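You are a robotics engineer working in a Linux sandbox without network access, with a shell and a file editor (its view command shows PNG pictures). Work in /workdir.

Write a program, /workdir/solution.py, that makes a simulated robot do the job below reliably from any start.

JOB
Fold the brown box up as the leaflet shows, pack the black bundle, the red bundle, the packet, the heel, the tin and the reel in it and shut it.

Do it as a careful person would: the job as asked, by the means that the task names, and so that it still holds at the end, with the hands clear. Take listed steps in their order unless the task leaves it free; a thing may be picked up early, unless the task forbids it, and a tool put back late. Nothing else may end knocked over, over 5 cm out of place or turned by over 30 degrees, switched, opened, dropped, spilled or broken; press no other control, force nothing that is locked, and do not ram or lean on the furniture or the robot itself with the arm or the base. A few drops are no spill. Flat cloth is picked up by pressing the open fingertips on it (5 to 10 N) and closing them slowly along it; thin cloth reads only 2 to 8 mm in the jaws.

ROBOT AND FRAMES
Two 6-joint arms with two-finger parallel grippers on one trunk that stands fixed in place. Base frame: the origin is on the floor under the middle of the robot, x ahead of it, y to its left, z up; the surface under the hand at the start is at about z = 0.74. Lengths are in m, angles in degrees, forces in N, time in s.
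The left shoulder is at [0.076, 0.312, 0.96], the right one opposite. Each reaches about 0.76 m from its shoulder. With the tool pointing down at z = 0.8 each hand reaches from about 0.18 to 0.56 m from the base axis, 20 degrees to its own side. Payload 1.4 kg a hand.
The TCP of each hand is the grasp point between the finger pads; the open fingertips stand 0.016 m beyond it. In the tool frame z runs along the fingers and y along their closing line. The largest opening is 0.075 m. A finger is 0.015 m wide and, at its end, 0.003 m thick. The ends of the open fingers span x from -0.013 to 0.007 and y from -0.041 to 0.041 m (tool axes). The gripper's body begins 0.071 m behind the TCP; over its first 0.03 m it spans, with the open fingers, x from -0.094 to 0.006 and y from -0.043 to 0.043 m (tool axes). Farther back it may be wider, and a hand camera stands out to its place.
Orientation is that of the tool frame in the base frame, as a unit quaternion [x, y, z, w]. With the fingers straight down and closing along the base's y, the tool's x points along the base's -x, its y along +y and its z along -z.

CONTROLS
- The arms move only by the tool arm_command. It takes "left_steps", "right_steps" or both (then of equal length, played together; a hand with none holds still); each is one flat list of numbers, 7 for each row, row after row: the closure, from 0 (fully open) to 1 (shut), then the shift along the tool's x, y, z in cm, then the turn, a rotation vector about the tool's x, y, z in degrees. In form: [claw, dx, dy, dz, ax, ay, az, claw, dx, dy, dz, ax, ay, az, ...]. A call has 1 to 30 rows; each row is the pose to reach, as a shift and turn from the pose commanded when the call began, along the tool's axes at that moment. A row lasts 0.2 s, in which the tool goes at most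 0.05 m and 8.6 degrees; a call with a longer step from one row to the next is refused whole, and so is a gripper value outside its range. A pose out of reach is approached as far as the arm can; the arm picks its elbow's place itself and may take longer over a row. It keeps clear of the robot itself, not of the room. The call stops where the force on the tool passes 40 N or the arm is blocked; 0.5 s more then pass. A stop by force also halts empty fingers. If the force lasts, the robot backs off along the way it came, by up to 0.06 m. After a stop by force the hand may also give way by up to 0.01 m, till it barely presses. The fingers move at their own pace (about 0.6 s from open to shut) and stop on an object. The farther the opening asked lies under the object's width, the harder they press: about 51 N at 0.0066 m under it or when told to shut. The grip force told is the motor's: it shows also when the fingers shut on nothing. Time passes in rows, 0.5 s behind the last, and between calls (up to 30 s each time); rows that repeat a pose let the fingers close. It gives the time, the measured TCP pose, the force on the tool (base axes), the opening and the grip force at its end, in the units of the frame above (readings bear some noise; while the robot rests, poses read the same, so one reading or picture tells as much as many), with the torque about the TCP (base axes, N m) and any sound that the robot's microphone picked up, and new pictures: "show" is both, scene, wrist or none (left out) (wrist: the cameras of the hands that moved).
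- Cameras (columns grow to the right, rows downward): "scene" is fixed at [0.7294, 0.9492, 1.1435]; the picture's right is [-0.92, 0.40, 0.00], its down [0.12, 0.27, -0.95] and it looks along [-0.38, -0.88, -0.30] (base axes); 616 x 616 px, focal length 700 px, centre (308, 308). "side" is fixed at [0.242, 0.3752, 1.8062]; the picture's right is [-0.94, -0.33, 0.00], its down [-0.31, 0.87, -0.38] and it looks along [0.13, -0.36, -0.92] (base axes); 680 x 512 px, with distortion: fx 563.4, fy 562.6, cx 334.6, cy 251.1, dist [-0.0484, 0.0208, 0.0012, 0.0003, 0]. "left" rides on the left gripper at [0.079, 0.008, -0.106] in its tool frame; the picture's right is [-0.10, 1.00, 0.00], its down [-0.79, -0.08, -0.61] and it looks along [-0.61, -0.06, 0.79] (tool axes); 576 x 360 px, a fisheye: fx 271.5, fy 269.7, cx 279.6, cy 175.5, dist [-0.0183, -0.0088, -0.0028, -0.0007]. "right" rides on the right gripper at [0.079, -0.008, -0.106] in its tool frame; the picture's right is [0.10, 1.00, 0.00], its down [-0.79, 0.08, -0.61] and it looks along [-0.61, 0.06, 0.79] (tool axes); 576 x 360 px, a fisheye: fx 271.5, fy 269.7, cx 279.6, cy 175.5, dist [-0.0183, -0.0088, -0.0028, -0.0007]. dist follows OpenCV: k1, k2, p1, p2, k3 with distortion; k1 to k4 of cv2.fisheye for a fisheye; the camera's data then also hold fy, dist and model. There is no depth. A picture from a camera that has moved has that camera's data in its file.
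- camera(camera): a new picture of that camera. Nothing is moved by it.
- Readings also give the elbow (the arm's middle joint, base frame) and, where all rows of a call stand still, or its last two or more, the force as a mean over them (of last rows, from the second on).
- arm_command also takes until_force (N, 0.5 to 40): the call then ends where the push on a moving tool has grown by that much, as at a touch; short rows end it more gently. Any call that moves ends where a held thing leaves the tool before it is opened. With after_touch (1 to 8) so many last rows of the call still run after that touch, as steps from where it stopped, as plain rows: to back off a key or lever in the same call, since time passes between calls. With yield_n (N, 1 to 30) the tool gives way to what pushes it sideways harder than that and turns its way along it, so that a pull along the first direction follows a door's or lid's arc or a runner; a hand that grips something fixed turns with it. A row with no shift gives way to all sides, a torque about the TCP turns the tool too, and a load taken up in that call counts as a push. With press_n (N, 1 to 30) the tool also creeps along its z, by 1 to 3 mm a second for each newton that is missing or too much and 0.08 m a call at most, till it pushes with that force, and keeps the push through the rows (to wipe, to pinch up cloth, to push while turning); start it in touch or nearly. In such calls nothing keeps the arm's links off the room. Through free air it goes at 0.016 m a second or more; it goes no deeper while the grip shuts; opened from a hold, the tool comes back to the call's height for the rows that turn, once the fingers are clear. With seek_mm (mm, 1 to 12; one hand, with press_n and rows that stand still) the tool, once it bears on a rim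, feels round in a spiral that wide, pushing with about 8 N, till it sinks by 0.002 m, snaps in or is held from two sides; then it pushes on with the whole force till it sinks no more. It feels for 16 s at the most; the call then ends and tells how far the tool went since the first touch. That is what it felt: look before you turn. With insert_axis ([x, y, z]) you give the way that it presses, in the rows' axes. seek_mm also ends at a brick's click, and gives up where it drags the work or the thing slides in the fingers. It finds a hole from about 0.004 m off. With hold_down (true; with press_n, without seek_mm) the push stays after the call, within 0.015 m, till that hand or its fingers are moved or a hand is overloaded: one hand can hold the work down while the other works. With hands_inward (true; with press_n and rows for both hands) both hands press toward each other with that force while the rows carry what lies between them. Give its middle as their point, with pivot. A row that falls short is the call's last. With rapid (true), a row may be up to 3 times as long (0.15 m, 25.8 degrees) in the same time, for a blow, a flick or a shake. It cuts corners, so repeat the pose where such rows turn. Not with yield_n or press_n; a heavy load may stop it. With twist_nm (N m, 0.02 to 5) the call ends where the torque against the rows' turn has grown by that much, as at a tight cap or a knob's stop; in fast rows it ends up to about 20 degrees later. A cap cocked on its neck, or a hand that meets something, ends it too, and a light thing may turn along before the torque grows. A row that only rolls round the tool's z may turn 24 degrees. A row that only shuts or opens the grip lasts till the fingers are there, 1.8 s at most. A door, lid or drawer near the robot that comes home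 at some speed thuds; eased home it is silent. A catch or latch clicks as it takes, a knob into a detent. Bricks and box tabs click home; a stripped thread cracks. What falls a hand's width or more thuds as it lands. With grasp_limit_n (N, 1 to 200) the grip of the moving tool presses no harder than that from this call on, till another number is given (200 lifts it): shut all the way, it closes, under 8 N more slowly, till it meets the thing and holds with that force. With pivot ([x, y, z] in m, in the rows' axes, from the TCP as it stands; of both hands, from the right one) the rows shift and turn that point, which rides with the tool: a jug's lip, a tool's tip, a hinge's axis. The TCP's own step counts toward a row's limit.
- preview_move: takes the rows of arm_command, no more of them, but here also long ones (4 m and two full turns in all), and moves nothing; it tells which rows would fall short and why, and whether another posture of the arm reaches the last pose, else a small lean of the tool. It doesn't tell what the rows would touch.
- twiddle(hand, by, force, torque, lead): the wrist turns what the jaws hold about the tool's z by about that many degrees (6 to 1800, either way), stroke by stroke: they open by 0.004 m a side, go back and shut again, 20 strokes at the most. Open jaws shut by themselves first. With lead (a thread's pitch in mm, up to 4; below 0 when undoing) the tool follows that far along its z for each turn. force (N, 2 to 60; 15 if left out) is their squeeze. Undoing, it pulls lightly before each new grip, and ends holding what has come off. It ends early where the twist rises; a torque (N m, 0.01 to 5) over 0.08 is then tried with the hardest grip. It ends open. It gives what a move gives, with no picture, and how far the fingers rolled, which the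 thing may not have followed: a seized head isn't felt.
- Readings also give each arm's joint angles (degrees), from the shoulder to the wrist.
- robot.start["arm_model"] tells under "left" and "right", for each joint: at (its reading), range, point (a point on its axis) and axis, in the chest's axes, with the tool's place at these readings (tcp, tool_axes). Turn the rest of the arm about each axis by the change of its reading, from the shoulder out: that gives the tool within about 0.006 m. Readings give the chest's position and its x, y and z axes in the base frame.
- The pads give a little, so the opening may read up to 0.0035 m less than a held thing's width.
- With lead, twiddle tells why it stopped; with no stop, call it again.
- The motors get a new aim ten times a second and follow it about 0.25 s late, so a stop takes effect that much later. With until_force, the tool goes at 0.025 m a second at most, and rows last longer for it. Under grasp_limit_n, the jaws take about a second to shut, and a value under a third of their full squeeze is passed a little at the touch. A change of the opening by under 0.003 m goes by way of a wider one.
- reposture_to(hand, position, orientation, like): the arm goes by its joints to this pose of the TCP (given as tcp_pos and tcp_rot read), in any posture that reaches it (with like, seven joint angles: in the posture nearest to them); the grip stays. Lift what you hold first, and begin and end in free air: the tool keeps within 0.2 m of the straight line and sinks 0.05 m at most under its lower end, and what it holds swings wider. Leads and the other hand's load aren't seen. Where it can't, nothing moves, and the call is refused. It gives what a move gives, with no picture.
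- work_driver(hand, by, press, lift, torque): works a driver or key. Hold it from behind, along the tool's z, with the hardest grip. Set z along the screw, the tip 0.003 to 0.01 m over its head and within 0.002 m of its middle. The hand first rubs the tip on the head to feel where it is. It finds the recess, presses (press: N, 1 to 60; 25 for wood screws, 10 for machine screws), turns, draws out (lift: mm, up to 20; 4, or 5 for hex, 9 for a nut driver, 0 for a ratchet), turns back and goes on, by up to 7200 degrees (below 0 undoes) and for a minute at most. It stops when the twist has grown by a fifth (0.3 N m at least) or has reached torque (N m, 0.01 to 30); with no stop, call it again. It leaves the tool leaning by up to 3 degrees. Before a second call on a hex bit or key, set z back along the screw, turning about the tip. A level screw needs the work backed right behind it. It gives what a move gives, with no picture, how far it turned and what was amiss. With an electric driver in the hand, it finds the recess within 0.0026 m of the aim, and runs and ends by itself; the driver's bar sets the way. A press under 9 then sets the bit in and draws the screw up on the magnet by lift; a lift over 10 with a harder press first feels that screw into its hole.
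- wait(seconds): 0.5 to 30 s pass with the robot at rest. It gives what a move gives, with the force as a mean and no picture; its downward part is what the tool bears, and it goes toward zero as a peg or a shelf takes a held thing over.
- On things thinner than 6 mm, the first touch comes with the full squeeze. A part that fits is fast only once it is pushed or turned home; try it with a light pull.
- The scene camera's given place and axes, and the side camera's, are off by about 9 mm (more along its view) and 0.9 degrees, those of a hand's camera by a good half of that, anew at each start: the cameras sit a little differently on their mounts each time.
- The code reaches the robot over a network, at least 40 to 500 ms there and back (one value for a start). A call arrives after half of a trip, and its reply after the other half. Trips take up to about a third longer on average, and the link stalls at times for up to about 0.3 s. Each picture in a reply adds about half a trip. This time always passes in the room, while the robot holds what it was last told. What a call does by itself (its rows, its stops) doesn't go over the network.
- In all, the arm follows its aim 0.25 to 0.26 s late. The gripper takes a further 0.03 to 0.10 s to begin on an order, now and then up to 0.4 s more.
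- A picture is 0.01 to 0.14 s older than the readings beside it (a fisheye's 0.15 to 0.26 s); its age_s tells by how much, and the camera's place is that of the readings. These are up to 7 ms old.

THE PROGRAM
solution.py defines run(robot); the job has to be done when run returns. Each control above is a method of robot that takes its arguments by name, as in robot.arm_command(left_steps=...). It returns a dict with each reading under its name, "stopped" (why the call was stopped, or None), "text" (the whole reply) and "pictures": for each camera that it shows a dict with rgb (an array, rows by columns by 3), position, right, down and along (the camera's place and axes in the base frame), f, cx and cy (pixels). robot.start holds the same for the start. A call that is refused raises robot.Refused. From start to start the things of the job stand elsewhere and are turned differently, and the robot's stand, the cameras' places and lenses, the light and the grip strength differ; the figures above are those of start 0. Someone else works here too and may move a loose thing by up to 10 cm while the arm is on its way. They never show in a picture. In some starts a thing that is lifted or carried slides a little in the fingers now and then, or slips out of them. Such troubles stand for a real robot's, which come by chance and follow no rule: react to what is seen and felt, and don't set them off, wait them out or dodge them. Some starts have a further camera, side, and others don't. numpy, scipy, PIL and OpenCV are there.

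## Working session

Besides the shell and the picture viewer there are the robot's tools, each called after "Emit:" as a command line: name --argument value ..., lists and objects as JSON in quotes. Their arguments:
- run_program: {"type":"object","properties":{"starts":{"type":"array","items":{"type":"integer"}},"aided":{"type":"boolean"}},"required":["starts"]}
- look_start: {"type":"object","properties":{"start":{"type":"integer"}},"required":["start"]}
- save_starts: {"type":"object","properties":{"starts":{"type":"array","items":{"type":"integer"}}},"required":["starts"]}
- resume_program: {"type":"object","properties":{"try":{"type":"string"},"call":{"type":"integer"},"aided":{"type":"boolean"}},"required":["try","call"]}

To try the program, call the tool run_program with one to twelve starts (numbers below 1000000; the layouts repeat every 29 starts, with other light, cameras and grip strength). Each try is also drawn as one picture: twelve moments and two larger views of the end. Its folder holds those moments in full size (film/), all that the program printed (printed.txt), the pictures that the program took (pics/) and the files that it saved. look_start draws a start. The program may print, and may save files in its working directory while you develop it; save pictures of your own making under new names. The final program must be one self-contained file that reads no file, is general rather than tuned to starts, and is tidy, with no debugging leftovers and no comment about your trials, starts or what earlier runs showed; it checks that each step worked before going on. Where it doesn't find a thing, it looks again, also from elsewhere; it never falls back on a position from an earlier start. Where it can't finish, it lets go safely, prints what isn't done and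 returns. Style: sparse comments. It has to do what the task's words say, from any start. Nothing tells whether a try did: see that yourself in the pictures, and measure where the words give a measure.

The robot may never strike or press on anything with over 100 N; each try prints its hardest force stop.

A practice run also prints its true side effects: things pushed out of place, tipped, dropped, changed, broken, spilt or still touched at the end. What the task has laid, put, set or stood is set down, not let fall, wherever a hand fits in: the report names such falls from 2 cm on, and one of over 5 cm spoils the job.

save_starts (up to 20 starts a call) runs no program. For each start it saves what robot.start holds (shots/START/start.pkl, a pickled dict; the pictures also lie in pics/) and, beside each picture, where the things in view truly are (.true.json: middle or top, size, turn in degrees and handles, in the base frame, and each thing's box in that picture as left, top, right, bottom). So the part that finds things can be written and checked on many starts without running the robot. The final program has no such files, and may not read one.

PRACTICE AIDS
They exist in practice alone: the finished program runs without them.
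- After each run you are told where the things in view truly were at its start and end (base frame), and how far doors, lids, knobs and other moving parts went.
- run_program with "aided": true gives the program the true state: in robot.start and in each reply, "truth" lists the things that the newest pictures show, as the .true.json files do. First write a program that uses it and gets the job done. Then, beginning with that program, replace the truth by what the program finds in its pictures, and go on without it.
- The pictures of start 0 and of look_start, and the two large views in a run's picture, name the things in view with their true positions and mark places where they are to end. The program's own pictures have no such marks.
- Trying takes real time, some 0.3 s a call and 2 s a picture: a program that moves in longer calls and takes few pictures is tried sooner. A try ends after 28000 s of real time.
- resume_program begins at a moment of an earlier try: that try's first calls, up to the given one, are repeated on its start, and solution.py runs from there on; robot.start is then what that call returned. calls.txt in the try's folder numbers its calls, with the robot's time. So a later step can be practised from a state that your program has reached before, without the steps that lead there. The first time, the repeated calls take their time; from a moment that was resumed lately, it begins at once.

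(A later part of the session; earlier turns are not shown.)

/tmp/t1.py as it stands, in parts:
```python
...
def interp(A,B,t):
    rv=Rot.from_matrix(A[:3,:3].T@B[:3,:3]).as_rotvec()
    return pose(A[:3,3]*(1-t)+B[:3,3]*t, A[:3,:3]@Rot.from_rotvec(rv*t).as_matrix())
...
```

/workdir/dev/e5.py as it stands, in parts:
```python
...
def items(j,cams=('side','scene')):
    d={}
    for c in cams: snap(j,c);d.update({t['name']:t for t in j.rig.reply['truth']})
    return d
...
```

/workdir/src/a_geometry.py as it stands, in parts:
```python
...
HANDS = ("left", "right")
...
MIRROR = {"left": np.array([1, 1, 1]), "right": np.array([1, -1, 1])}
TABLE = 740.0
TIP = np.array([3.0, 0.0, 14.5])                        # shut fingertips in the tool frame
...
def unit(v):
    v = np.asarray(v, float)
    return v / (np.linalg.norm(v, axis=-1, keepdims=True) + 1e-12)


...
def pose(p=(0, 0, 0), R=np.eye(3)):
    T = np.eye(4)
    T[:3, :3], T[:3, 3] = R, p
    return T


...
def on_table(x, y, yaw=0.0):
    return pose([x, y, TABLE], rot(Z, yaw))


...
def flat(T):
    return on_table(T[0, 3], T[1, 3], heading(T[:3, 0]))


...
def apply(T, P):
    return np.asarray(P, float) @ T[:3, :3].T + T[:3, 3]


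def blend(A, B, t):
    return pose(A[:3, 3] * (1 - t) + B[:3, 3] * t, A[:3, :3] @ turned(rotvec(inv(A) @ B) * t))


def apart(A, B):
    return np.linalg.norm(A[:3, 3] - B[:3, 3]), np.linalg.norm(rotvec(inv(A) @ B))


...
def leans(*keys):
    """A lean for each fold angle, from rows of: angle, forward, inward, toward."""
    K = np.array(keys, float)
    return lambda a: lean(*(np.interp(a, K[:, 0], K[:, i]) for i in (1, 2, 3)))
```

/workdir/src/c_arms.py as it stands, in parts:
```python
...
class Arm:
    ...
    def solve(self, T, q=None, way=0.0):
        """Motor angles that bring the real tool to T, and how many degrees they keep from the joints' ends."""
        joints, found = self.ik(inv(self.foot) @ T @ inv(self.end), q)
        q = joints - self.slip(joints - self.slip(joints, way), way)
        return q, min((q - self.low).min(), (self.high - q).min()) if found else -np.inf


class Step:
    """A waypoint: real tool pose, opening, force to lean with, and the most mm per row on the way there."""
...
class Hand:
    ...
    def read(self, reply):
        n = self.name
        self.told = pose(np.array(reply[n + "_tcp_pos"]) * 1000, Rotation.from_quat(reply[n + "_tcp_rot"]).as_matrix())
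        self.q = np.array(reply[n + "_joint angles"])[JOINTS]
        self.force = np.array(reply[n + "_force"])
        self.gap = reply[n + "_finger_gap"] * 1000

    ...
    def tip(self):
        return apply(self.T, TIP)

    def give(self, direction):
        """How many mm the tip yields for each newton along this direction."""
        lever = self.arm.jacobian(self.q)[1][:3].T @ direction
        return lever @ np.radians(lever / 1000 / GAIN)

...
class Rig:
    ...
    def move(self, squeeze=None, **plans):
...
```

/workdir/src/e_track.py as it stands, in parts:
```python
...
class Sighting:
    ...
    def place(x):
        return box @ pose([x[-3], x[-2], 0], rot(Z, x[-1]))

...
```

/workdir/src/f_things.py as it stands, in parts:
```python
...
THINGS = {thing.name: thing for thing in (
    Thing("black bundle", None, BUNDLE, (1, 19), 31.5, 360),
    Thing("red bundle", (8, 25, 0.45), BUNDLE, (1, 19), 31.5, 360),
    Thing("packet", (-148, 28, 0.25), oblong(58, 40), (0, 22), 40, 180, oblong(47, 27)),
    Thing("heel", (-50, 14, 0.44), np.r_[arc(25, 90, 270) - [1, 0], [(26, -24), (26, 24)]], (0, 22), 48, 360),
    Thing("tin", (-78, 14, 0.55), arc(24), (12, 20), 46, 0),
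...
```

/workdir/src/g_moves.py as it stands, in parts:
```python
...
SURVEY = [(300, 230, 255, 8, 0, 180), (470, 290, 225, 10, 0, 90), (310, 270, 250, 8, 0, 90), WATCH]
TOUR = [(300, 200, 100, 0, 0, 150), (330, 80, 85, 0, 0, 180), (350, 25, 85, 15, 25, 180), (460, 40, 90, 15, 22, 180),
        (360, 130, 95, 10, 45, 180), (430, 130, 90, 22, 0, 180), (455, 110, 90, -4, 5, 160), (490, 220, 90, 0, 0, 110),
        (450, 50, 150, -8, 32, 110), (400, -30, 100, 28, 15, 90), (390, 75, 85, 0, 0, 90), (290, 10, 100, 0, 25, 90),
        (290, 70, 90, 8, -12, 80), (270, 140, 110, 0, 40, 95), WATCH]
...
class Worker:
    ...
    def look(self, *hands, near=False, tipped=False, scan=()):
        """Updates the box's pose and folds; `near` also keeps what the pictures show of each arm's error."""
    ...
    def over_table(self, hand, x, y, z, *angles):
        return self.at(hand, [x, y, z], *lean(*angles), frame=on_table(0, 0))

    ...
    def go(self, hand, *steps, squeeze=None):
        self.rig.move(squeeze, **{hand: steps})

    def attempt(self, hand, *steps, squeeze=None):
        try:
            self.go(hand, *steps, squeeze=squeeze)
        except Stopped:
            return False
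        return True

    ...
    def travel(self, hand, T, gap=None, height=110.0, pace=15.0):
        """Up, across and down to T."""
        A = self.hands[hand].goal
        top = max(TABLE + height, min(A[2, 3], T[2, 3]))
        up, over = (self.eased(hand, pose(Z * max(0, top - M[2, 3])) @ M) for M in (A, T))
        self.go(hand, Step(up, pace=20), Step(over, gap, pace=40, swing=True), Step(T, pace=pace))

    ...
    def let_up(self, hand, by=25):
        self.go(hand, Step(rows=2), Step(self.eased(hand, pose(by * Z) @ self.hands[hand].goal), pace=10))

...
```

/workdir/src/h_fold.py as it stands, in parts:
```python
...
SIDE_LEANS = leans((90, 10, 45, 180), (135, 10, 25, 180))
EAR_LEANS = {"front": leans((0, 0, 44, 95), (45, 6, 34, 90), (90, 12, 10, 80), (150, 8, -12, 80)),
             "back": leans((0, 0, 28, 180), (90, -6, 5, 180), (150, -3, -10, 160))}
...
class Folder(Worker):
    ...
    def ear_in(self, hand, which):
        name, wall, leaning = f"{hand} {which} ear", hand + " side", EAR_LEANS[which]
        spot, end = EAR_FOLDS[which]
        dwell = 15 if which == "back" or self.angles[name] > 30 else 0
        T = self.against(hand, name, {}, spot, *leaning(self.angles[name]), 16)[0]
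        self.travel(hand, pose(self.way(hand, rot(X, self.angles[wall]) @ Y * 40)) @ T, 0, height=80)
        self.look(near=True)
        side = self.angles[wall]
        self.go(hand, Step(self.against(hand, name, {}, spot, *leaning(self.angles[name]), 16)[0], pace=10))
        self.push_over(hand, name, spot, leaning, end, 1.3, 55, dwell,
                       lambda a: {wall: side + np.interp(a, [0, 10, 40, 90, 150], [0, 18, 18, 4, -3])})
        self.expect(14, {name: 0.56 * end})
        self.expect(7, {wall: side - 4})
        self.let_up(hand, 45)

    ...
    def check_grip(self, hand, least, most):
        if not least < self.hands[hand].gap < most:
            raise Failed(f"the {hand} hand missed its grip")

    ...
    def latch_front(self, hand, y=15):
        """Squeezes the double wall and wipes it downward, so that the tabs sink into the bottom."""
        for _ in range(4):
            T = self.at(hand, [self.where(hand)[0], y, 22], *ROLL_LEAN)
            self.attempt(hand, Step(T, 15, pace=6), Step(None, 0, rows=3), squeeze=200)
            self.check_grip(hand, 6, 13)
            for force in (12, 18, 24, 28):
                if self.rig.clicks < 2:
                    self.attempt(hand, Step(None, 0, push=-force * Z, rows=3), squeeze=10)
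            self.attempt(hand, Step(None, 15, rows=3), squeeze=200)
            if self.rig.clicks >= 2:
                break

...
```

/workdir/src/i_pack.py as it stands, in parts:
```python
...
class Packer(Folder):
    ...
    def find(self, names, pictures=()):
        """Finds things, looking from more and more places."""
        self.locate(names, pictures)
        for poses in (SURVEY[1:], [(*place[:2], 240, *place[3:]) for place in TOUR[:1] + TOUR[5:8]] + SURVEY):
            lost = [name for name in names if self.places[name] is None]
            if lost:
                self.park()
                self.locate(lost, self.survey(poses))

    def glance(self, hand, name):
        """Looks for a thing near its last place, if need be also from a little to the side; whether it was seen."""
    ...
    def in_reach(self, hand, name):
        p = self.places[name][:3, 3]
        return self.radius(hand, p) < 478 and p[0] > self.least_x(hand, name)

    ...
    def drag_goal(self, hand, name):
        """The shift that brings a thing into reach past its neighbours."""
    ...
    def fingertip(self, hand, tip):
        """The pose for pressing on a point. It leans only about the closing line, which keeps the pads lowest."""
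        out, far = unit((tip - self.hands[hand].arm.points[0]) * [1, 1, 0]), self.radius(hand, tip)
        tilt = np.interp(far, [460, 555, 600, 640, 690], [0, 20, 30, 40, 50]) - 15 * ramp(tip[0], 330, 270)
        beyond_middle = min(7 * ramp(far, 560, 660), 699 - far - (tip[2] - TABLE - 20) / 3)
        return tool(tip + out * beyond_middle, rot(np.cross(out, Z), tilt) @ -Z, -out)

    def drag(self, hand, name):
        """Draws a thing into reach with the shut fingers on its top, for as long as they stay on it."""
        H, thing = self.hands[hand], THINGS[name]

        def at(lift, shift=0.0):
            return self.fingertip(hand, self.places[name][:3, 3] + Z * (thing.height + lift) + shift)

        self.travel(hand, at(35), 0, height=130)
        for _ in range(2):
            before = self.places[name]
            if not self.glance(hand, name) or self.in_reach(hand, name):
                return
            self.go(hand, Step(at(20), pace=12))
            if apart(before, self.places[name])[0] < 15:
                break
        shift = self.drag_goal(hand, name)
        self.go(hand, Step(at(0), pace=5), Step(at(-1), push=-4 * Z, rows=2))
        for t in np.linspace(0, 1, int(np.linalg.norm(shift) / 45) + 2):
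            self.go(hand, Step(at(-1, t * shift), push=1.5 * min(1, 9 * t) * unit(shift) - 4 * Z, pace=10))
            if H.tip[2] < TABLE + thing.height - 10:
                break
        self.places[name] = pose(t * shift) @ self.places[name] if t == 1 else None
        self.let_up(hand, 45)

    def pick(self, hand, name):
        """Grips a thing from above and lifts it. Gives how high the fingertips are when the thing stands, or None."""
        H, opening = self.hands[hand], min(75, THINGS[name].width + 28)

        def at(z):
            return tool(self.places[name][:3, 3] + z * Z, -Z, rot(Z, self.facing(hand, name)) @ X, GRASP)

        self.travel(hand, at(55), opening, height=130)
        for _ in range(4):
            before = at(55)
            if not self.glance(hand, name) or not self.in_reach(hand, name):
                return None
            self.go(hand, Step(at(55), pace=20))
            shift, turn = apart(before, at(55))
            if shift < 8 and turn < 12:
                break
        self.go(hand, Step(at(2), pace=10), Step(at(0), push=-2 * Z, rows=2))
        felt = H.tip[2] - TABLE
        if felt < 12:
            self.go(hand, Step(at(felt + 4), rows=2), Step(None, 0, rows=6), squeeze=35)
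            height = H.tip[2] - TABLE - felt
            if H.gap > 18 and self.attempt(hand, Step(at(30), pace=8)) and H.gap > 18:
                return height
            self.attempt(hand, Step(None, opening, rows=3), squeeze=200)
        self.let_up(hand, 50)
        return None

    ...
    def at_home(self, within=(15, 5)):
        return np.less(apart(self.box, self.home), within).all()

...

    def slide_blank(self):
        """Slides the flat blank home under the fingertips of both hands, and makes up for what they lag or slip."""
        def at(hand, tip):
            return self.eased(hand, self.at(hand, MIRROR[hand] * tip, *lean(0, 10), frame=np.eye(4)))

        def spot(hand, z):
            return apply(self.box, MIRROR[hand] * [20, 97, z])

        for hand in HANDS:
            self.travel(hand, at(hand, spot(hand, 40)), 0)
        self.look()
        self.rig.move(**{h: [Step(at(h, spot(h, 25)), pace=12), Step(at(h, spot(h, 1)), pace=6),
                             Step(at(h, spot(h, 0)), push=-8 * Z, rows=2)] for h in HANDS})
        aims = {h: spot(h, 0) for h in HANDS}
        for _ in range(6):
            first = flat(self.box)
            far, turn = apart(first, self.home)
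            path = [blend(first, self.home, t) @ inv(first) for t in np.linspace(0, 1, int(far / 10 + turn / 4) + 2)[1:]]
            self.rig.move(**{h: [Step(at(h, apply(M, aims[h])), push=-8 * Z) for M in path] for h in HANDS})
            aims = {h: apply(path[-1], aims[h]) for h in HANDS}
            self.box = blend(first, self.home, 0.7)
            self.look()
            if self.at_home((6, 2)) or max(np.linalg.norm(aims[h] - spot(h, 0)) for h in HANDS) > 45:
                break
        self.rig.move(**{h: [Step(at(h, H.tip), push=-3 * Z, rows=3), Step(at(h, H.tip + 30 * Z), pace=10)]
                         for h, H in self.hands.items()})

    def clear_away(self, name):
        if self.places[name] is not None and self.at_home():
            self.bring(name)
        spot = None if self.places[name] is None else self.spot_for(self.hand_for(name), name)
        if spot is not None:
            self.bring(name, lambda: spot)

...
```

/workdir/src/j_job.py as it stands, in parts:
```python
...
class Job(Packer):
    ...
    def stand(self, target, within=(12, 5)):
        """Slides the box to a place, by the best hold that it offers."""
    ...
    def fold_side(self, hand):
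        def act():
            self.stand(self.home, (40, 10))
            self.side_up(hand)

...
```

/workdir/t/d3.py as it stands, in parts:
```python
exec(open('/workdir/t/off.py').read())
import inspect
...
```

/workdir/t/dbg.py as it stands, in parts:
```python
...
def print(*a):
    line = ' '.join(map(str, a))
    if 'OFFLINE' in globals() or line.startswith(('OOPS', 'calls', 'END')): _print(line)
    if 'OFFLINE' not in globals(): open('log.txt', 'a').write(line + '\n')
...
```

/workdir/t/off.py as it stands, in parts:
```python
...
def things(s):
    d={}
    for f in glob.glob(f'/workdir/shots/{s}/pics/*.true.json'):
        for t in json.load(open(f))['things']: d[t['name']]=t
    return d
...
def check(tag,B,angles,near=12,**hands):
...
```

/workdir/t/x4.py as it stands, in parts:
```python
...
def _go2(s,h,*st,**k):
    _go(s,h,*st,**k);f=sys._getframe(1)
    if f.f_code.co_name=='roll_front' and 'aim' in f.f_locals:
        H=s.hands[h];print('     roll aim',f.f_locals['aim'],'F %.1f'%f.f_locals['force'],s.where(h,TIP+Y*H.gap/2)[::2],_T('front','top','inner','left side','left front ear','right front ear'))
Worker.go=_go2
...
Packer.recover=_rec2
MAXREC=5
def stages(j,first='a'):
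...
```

```bash
cd /workdir && grep -vE "look pinch|look side_up|left the tool" runs/083_start11/log.txt | sed -n '/saved a/,$p' | cut -c1-170 | head -75
```

```text
== saved a at call 188 t None
#205 pinch_ear left g42.0/0.2 (354,-17) y-1 t0 
#216 push_over left left side g0.1/0.2 (354,-17) y-1 t0 Lside=86 Lbear=-10 Lfear=-10
#222 look ensure lr n189 s0.99 box err [0, -2, 0] 0 Lside=86(+3) Lfear=-10(-1) Lbear=-10(-2)
#238 pinch_ear right g0.3/42.2 (355,-19) y-1 t0 Lside=84 Lfear=-10 Lbear=-10
#249 push_over right right side g0.3/0.0 (355,-19) y-1 t0 Rside=82 Lside=84 Lbear=-10 Lfear=-10
#255 look ensure lr n190 s0.99 box err [0, -1, 0] 1 Rside=82(-0) Rfear=-1(-1) Rbear=-1(-1)
#261 look ear_in lr n99 s0.87 box err [-3, 0, 0] 0 Rfear=-1(-5)
   OFF 266 right 36 mm 9.0 deg [ 53.   20.7 133.3  20.6  94.6 -46.9] [ 0.5 -3.2  2.1]
   OFF 267 right 35 mm 8.8 deg [ 53.   20.7 133.4  20.5  94.5 -46.9] [ 0.6 -3.2  1.4]
#267 push_over right right front ear g0.1/0.0 (368,-26) y3 t1 Rfear=48 Lbear=-10 Rside=97
#271 look ear_in lr n71 s0.87 box err [-6, 0, 0] 0 Rside=82(-0)
#277 push_over right right back ear g0.1/0.0 (368,-26) y3 t1 Rbear=105 Lbear=-10 Rside=75 Lside=84
#283 look ensure lr n186 s0.98 box err [1, -2, 0] 1 Rside=74(-1) Rfear=28(-0) Rbear=98(+0)
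#289 look ear_in lr n94 s0.91 box err [0, -1, 0] 0 
#294 push_over right right front ear g0.0/0.2 (368,-27) y3 t0 Rfear=84 Lbear=-10 Rside=74
#300 look ensure lr n194 s0.98 box err [1, -2, 0] 0 Rside=74(-1) Rfear=81(+0)
#306 look ear_in lr n117 s0.91 box err [-1, -4, 0] 0 
#311 push_over left left front ear g0.0/0.0 (369,-26) y3 t0 Lfear=79 Rbear=98 Lside=78
#315 look ear_in lr n72 s0.89 box err [-1, -3, 0] 0 Lside=78(+1)
#321 push_over left left back ear g0.0/0.0 (369,-26) y3 t0 Lbear=97 Rbear=98 Lside=79 Rside=74
#327 look ensure lr n183 s0.98 box err [1, -2, 0] 0 Lside=78(-0) Lfear=77(+2) Lbear=97(-1)
#330 look take_wall lr n150 s0.98 box err [0, -3, 0] 1 
#332 take_wall right g74.9/2.1 (371,-26) y4 t0 Rside=85 Rbear=98 Rfear=81 Lbear=97
#342 raise_front left g0.1/2.1 (364,-25) y-3 t0 Rside=86 inner=3 top=4 Rbear=98 front=75 Lfear=85 Rfear=88
#345 look front_up lr n57 s0.88 box err [-1, -2, 0] 0 Lfear=86(-10) Rfear=89(-5)
     roll aim 31.877972894361978 F 5.0 [-58.3  90.6] front=91 top=19 inner=13 Lside=nan Lfear=93 Rfear=92
     roll aim 53 F 4.2 [-49.2  81.5] front=91 top=37 inner=13 Lside=nan Lfear=96 Rfear=96
     roll aim 69 F 4.2 [-42.2  69.8] front=91 top=56 inner=14 Lside=82 Lfear=100 Rfear=96
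     roll aim 87 F 3.9 [-39.8  55.1] front=91 top=78 inner=12 Lside=87 Lfear=98 Rfear=94
     roll aim 108 F 3.2 [-40.7  41.3] front=91 top=98 inner=14 Lside=90 Lfear=93 Rfear=92
     roll aim 130 F 3.0 [-41.2  34.1] front=91 top=98 inner=22 Lside=90 Lfear=92 Rfear=91
     roll aim 140 F 3.8 [-44.3  30.1] front=90 top=98 inner=32 Lside=90 Lfear=90 Rfear=90
     roll aim 140 F 4.8 [-44.6  29. ] front=90 top=98 inner=33 Lside=90 Lfear=90 Rfear=90
#362 roll_front left g15.9/2.1 (367,-23) y-3 t0 top=85 inner=80 front=89 Rside=90 Rbear=98 Lfear=90 Rfear=90 Lside=89
#363 !! latch_front the left hand missed its grip (367,-23) y-3 t0 top=78 inner=89 front=90 Rside=90 Rbear=98 Lfear=90 Rfear=90 Lside=89
  RECOVER 363 the left hand missed its grip ['ensure', 'front', 'front_up', 'latch_front', 'check_grip']
#373 look ensure lr n155 s0.99 box err [1, -2, 0] 1 top=57(-19?) inner=52(+19?) Lfear=84(+6) Rfear=81(+9)
#376 look take_wall lr n126 s0.98 box err [0, -3, 0] 1 top=57(-14?) inner=52(+19?) Rfear=81(+9)
#378 take_wall right g75.0/2.3 (370,-19) y-3 t1 Rside=85 Rbear=98 Rfear=83 inner=52 front=51 top=57
#382 raise_front left g0.0/2.3 (358,-25) y-1 t0 Rside=86 inner=52 Rbear=98 top=57 front=51 Lfear=84 Rfear=84
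#385 look front_up lr n64 s0.80 box err [2, -2, 0] 1 front=51(+8) top=57(-33) inner=52(-36) Lfear=84(+7) Rfear=87(+15)
     roll aim 60.06015556416331 F 5.0 [-34.2  68.7] front=51 top=57 inner=52 Lside=86 Lfear=84 Rfear=87
     roll aim 93 F 3.0 [-46.6  43.4] front=43 top=64 inner=52 Lside=86 Lfear=82 Rfear=86
     roll aim 130 F 3.0 [-75.1  19.2] front=12 top=72 inner=57 Lside=87 Lfear=77 Rfear=81
   OFF 395 left 49 mm 11.3 deg [ 53.1  26.  121.4  17.1  68.2 -33. ] [-7.5  4.7 12.7]
   OFF 396 left 49 mm 11.3 deg [ 53.1  26.  121.4  17.1  68.2 -33.1] [-7.8  4.8 11.8]
#396 roll_front left g3.6/2.3 (355,-21) y-1 t3 Rside=90 inner=67 front=-24 top=60 Rbear=98 Lfear=77 Rfear=81 back=3
#397 !! latch_front the left hand missed its grip (355,-21) y-1 t1 Rside=90 inner=46 top=52 front=-5 Rbear=98 Lfear=77 Rfear=81
  RECOVER 397 the left hand missed its grip ['ensure', 'front', 'front_up', 'latch_front', 'check_grip']
#407 look ensure lr n140 s0.71 box err [1, -2, 0] 0 front=-2(+1) inner=46(+17?) Rfear=81(+10)
#410 look take_wall lr n119 s0.88 box err [-3, -2, 0] 1 top=49(+44?) inner=46(+45?) Rfear=81(+7)
#412 take_wall right g75.1/2.1 (355,-21) y0 t0 Rside=85 Rbear=98 Rfear=81 inner=46 top=49
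#415 !! raise_front the left hand missed its grip (380,-19) y0 t23 Rside=85 top=49 inner=46 Rbear=98 Rfear=81 Lfear=77 back=5
  RECOVER 415 the left hand missed its grip ['ensure', 'front', 'front_up', 'raise_front', 'check_grip']
#425 look ensure lr n190 s0.95 box err [-1, -1, 0] -0 front=1(+2) inner=46(+12?) Rfear=81(+4)
#428 look take_wall lr n144 s0.96 box err [-1, -2, 0] -0 top=49(-19?) inner=46(+23?) Rfear=81(+4)
#430 take_wall right g74.4/1.9 (376,-19) y2 t0 Rside=85 Rbear=97 Rfear=81 inner=46 top=49
#433 !! raise_front the left hand missed its grip (376,-21) y1 t23 Rside=84 inner=46 top=49 Rbear=97 Rfear=81 Lfear=76 back=5
  RECOVER 433 the left hand missed its grip ['ensure', 'front', 'front_up', 'raise_front', 'check_grip']
#443 look ensure lr n181 s0.99 box err [-1, -2, 0] 0 front=-1(+4) inner=46(+30?)
OOPS Failed('the front wall is not locked') ['stages:2081', 'fold:1903', 'ensure:1858']
calls 443 pics 126 real 759 cpu 94 start 03:16:30
```

```bash
cd /workdir && grep -vE "look pinch|look side_up|left the tool" runs/083_start23/log.txt | sed -n '/saved a/,$p' | cut -c1-170 | tail -32; echo; tail -14 runs/083_start0/log.txt | cut -c1-170; echo; sed -n 2,16p runs/083_start2/log.txt | cut -c1-120;  sed -n 2,8p runs/083_start7/log.txt | cut -c1-150
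```

```text
#304 push_over right right front ear g0.2/0.2 (381,-50) y3 t0 Rfear=46 Lbear=-7
#308 look ear_in lr n71 s0.87 box err [-7, 3, 0] -1 Rside=82(-0)
#314 push_over right right back ear g0.2/0.2 (381,-50) y3 t0 Rbear=101 Lbear=-7 Rside=76 Lside=81
   OFF 315 right 25 mm 3.1 deg [23.4 66.2 41.  80.1 89.  16.1] [ 0.1  0.4 -0.7]
   OFF 317 left 26 mm 2.8 deg [29.3 48.1 77.8 31.9 77.6 34.6] [-0.3  0.5 -1. ]
#320 look ensure lr n187 s0.97 box err [-2, -1, 0] 0 Rside=76(-1) Rfear=46(+5) Rbear=100(+0)
#326 look ear_in lr n98 s0.90 box err [-4, 2, 0] -0 
#331 push_over right right front ear g0.0/0.0 (381,-54) y3 t0 Rfear=89 Lbear=-7 Rside=72
   OFF 334 left 27 mm 2.6 deg [28.9 49.7 75.2 31.6 79.7 39. ] [-1.   0.2 -0.9]
#337 look ensure lr n195 s0.97 box err [-2, -1, 0] 0 Rside=72(-1) Rfear=89(+3)
#343 look ear_in lr n125 s0.93 box err [-3, -1, 0] 0 
   OFF 348 left 39 mm 9.7 deg [ 58.2  32.5 113.4  27.7  97.8 -37.2] [0.6 2.4 3. ]
   OFF 349 left 39 mm 9.6 deg [ 58.2  32.5 113.5  27.6  97.7 -37.2] [1.2 1.6 3. ]
#349 push_over left left front ear g0.2/0.0 (404,-49) y-1 t1 Lfear=43 Rbear=100
#353 look ear_in lr n72 s0.90 box err [-9, -2, 0] 1 Lside=85(-0)
#354 !! push_over the left arm cannot reach [530.  55. 774.] (404,-49) y-1 t0 Lbear=-7 Rbear=100 Lside=85 Rside=72
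  RECOVER 354 the left arm cannot reach [530.  55. 774.] ['ear_in', 'push_over', 'go', 'move', 'plan', 'rows']
   OFF 358 left 25 mm 3.4 deg [11.9 67.1 42.9 65.4 63.5 13.4] [-0.6 -0.2 -1.6]
#364 look ensure lr n188 s0.99 box err [-2, -1, 0] 1 Lfear=23(-0)
#367 look take_wall lr n149 s0.97 box err [-3, -2, 0] 1 Rside=72(-4)
#369 take_wall right g74.8/2.1 (405,-48) y-1 t0 Rside=85 Rbear=100 Rfear=89
#376 look ensure lr n187 s0.98 box err [-4, -1, 0] 1 
   STOP 380 ['left'] rm can: row 11 (row 11: the arm would meet the robot's body; short by 0.016 m and 3.0 degrees)
  RECOVER 380 left hand out of reach, approached as far as the arm can: row 11 (row 11: the arm would me ['ears_in', 'ear_in', 'travel', 'go', 'move', 'play']
#390 look ensure lr n189 s0.99 box err [-3, -2, 0] 0 Lfear=23(-2) Lbear=-7(-2)
   STOP 394 ['left'] rm can: row 11 (row 11: the arm would meet the robot's body; short by 0.009 m and 2.0 degrees)
  RECOVER 394 left hand out of reach, approached as far as the arm can: row 11 (row 11: the arm would me ['ears_in', 'ear_in', 'travel', 'go', 'move', 'play']
#404 look ensure lr n187 s0.98 box err [-2, -1, 0] 1 Lfear=23(-1) Lbear=-7(-2)
   STOP 408 ['left'] rm can: row 11 (row 11: the arm would meet the robot's body; short by 0.011 m and 2.0 degrees)
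  RECOVER 408 left hand out of reach, approached as far as the arm can: row 11 (row 11: the arm would me ['ears_in', 'ear_in', 'travel', 'go', 'move', 'play']
OOPS RuntimeError('too many') ['stages:2081', 'fold:1902', 'fold_ears:1888', 'ensure:1853', '_rec2:2073']
calls 408 pics 119 real 681 cpu 85 start 03:16:48

   STOP 212 ['right'] arm can: row 10 (row 10: the arm would meet the robot's body; short by 0.007 m and 1.0 degrees)
  RECOVER 212 right hand out of reach, approached as far as the arm can: row 10 (row 10: the arm would m ['ears_in', 'ear_in', 'travel', 'go', 'move', 'play']
#222 look ensure lr n192 s0.97 box err [-1, 1, 0] -1 Rfear=-1(-2) Rbear=-1(-1)
   STOP 226 ['right'] arm can: row 10 (row 10: the arm would meet the robot's body; short by 0.004 m and 0.0 degrees)
  RECOVER 226 right hand out of reach, approached as far as the arm can: row 10 (row 10: the arm would m ['ears_in', 'ear_in', 'travel', 'go', 'move', 'play']
#236 look ensure lr n193 s0.97 box err [-1, 1, 0] -1 Rfear=-1(-2) Rbear=-1(-1)
   STOP 240 ['right'] arm can: row 11 (row 11: the arm would meet the robot's body; short by 0.018 m and 3.0 degrees)
  RECOVER 240 right hand out of reach, approached as far as the arm can: row 11 (row 11: the arm would m ['ears_in', 'ear_in', 'travel', 'go', 'move', 'play']
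#250 look ensure lr n192 s0.98 box err [-1, 0, 0] -1 Rfear=-1(-2) Rbear=-1(-1)
   STOP 254 ['right'] arm can: row 10 (row 10: the arm would meet the robot's body; short by 0.005 m and 0.0 degrees)
  RECOVER 254 right hand out of reach, approached as far as the arm can: row 10 (row 10: the arm would m ['ears_in', 'ear_in', 'travel', 'go', 'move', 'play']
#264 look ensure lr n189 s0.96 box err [-1, 1, 0] -1 Rfear=-1(-2) Rbear=-1(-1)
OOPS Failed('the right ears are not in') ['stages:2081', 'fold:1902', 'fold_ears:1888', 'ensure:1858']
calls 264 pics 86 real 459 cpu 65 start 03:16:29

#80 pick left reel g32.3/74.7 (409,34) y31 t0 
#87 look prepare lr n182 s0.98 box err [1, 0, 0] -0 
#91 look slide_blank lr n76 s0.96 box err [0, 0, 0] 0 
#95 look slide_blank lr n58 s0.88 box err [-4, -1, 0] 0 
#96 slide_blank  g0.0/0.0 (398,32) y26 t0 
#107 look prepare lr n184 s0.98 box err [-1, -1, 0] 0 
#109 look prepare lr n184 s0.98 box err [-2, -1, 0] 0 
#113 look slide_blank lr n76 s0.97 box err [-2, -1, 0] 0 
#117 look slide_blank lr n58 s0.88 box err [-1, 0, 0] 0 
#118 slide_blank  g0.2/0.1 (391,31) y23 t0 
#129 look prepare lr n182 s0.98 box err [-1, -1, 0] 0 
#131 look prepare lr n182 s0.98 box err [-2, -1, 0] 0 
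#135 look slide_blank lr n77 s0.96 box err [-1, -1, 0] 0 
#139 look slide_blank lr n54 s0.87 box err [-7, 0, 0] -0 
#140 slide_blank  g0.0/0.0 (386,30) y21 t0 
#84 drag left reel g0.0/74.8 (410,-48) y-26 t0 
#95 pick left reel g61.1/74.8 (410,-48) y-26 t0 
   SOUND 106 heard: thud, thud
#108 pick left reel g61.0/74.8 (410,-48) y-26 t0 
#112 pick left reel g61.0/74.8 (410,-48) y-26 t0 
OOPS Failed('the left arm cannot reach [459. 110. 994.]') ['bring:1608', 'find:1487', 'survey:961', 'move:452', 'plan:442', 'rows:389']
calls 128 pics 61 real 197 cpu 32 start 03:16:30
```

```bash
cd /workdir && cat > t/ed.py <<'E'
def sub(path, a, b, n=1):
    path='/workdir/'+path;s=open(path).read(); assert s.count(a)>=1,(path,a); open(path,'w').write(s.replace(a,b) if n==0 else s.replace(a,b,n))
def cut(path, a, b, new):
    path='/workdir/'+path;s=open(path).read(); i=s.index(a); j=s.index(b,i) if b else len(s); open(path,'w').write(s[:i]+new+s[j:])
G,H,I,J='src/g_moves.py','src/h_fold.py','src/i_pack.py','src/j_job.py'
E
python3 - <<'E'
exec(open('/workdir/t/ed.py').read())
sub(H,'leans((0, 0, 44, 95), (45, 6, 34, 90),','leans((0, -13, 44, 95), (25, -5, 40, 92), (45, 6, 34, 90),')
sub(H,"{wall: side + np.interp(a, [0, 10, 40, 90, 150], [0, 18, 18, 4, -3])}","{wall: min(87, side + np.interp(a, [0, 10, 40, 90, 150], [0, 18, 18, 4, -3]))}")
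sub(H,'''            self.attempt(hand, Step(T, 15, pace=6), Step(None, 0, rows=3), squeeze=200)
            self.check_grip(hand, 6, 13)
''','''            self.attempt(hand, Step(T, self.hands[hand].gap + 4, pace=6), Step(None, 0, rows=6), squeeze=200)
            self.check_grip(hand, 5, 25)
''')
cut(I,'    def slide_blank(','    def clear_away(','''    def slide_blank(self):
        """Slides the flat blank home under the fingertips. The hand with the longer way presses harder."""
        def at(hand, box, z=0):
            return self.fingertip(hand, apply(box, MIRROR[hand] * [104, 131, z]))

        for hand in HANDS:
            self.travel(hand, at(hand, self.box, 40), 0)
        for _ in range(6):
            self.look()
            if self.at_home((7, 2)):
                break
            first = flat(self.box)
            ways = {h: apart(at(h, first), at(h, self.home))[0] for h in HANDS}
            longest = max(ways.values())
            path = [blend(first, self.home, t) for t in np.linspace(0, min(1, 90 / longest), int(min(longest, 90) / 12) + 2)[1:]]
            pushes = {h: -max(3, 11 * ways[h] / longest) * Z for h in HANDS}
            self.rig.move(**{h: [Step(at(h, first, 25), pace=12), Step(at(h, first, 1), pace=6),
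                                 Step(at(h, first), push=pushes[h], rows=2)] for h in HANDS})
            for _ in range(4):
                self.rig.move(**{h: [Step(at(h, B), push=pushes[h]) for B in path] for h in HANDS})
                short = {h: (apply(at(h, path[-1]), TIP) - H.tip) * [1, 1, 0] for h, H in self.hands.items()}
                if max(map(np.linalg.norm, short.values())) < 3:
                    break
                for h, v in short.items():
                    pushes[h][:2] = np.clip(pushes[h] + 0.9 * v / self.hands[h].give(unit(v)), -7, 7)[:2]
                path = path[-1:] * 2
            self.box = path[-1]
            self.rig.move(**{h: [Step(push=-3 * Z, rows=2), Step(at(h, self.box, 40), pace=10)] for h in HANDS})

''')
cut(I,'    def drag(self','    def pick(','''    def drag(self, hand, name):
        """Draws a thing into reach: a flat one under the shut fingers, one that would topple between the jaws."""
        H, thing = self.hands[hand], THINGS[name]
        gripped = thing.height > 25

        def at(lift, shift=0.0):
            return self.fingertip(hand, self.places[name][:3, 3] + Z * (thing.height + lift) + shift)

        self.travel(hand, at(35), 66 * gripped, height=130)
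        for _ in range(2):
            before = self.places[name]
            if not self.glance(hand, name) or self.in_reach(hand, name):
                return
            self.go(hand, Step(at(20), pace=12))
            if apart(before, self.places[name])[0] < 15:
                break
        shift, done = self.drag_goal(hand, name), 1
        if gripped:
            T = at(10 - thing.height)
            self.go(hand, Step(T, pace=8), Step(None, 0, rows=6), squeeze=20)
            self.check_grip(hand, 18, 65)
            self.go(hand, Step(pose(shift) @ T, pace=10))
            self.attempt(hand, Step(H.T, rows=2), Step(None, 60, rows=4), squeeze=200)
        else:
            self.go(hand, Step(at(0), pace=5), Step(at(-1), push=-4 * Z, rows=2))
            for done in np.linspace(0, 1, int(np.linalg.norm(shift) / 45) + 2):
                self.go(hand, Step(at(-1, done * shift), push=1.5 * min(1, 9 * done) * unit(shift) - 4 * Z, pace=10))
                if H.tip[2] < TABLE + thing.height - 10:
                    break
        self.places[name] = pose(shift) @ self.places[name] if done == 1 else None
        self.let_up(hand, 55)

''')
sub(I,"[(*place[:2], 240, *place[3:]) for place in TOUR[:1] + TOUR[5:8]] + SURVEY","SEARCH + SURVEY")
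sub(G,"TOUR = [","SEARCH = [(330, 130, 240, 10, 0, 150), (470, 200, 215, 25, 0, 180), (280, 340, 240, 0, 0, 130)]\nTOUR = [")
sub(J,"self.stand(self.home, (40, 10))","self.stand(self.home, (22, 7))",0)
sub('t/x4.py',"f.f_locals['aim']","int(f.f_locals['aim'])")
sub('t/x4.py',"MAXREC=5","MAXREC=3")
E
cat > /tmp/c1.py <<'E'
exec(open('/workdir/t/off.py').read())
j=Job.__new__(Job);j.hands=HH;j.offset=dict.fromkeys(HANDS,np.eye(4))
print([[round(HH[h].arm.solve(j.over_table(h,*p))[1]) for p in SEARCH] for h in HANDS])
for s in (0,2,7,11,13,23):
    b=things(s)['brown box'];B=on_table(b['centre'][0]*1000,b['centre'][1]*1000,b['yaw']+90)
    at=lambda h,z:j.fingertip(h,apply(B,MIRROR[h]*[104,131,z]))
    check(f'{s} {B[:2,3].round()} {b["yaw"]+90}',B,{},near=25,left=(at('left',40),0),right=(at('right',40),0))
T=j.fingertip('left',np.array([200,162,750.]));check('reel',on_table(900,0),{},near=35,left=(T,66))
E
python3 /tmp/c1.py; ./mk.sh t/x4.py;python3 t/d3.py "[(355,-30),(362,30)]" | cut -c1-250
```

```text
[[15, 37, 9], [15, 37, 9]]
0 [304.   2.] -3.0 | L room 37 | R room 39 | apart 70
2 [409.  34.] 31.0 | L room 38 | R room 26 | apart 103
7 [410. -48.] -26.0 | L room 26 | R room 36 | apart 112
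11 [445. -10.] 0.0 | L room 28 | R room 28 | apart 126
13 [316.  55.] -8.0 | L room 36 | R room 35 | apart 85
23 [ 429. -105.] -1.0 | L room 27 | R room 23 | apart 143
reel | L room 49 tip-PLATE 31 finger-PLATE 10 finger-table 28 body-PLATE 24 cam-PLATE 24
355 -30 {'r:shift_box<flap_in': (5, 5), 'r:let_go<slide': (3, 5)}
362 30 {'r:let_up<ear_in': (5, 3), 'r:raise_front<front_up': (2, 3), 'l:travel<lower_lid': (0, 2)}
```

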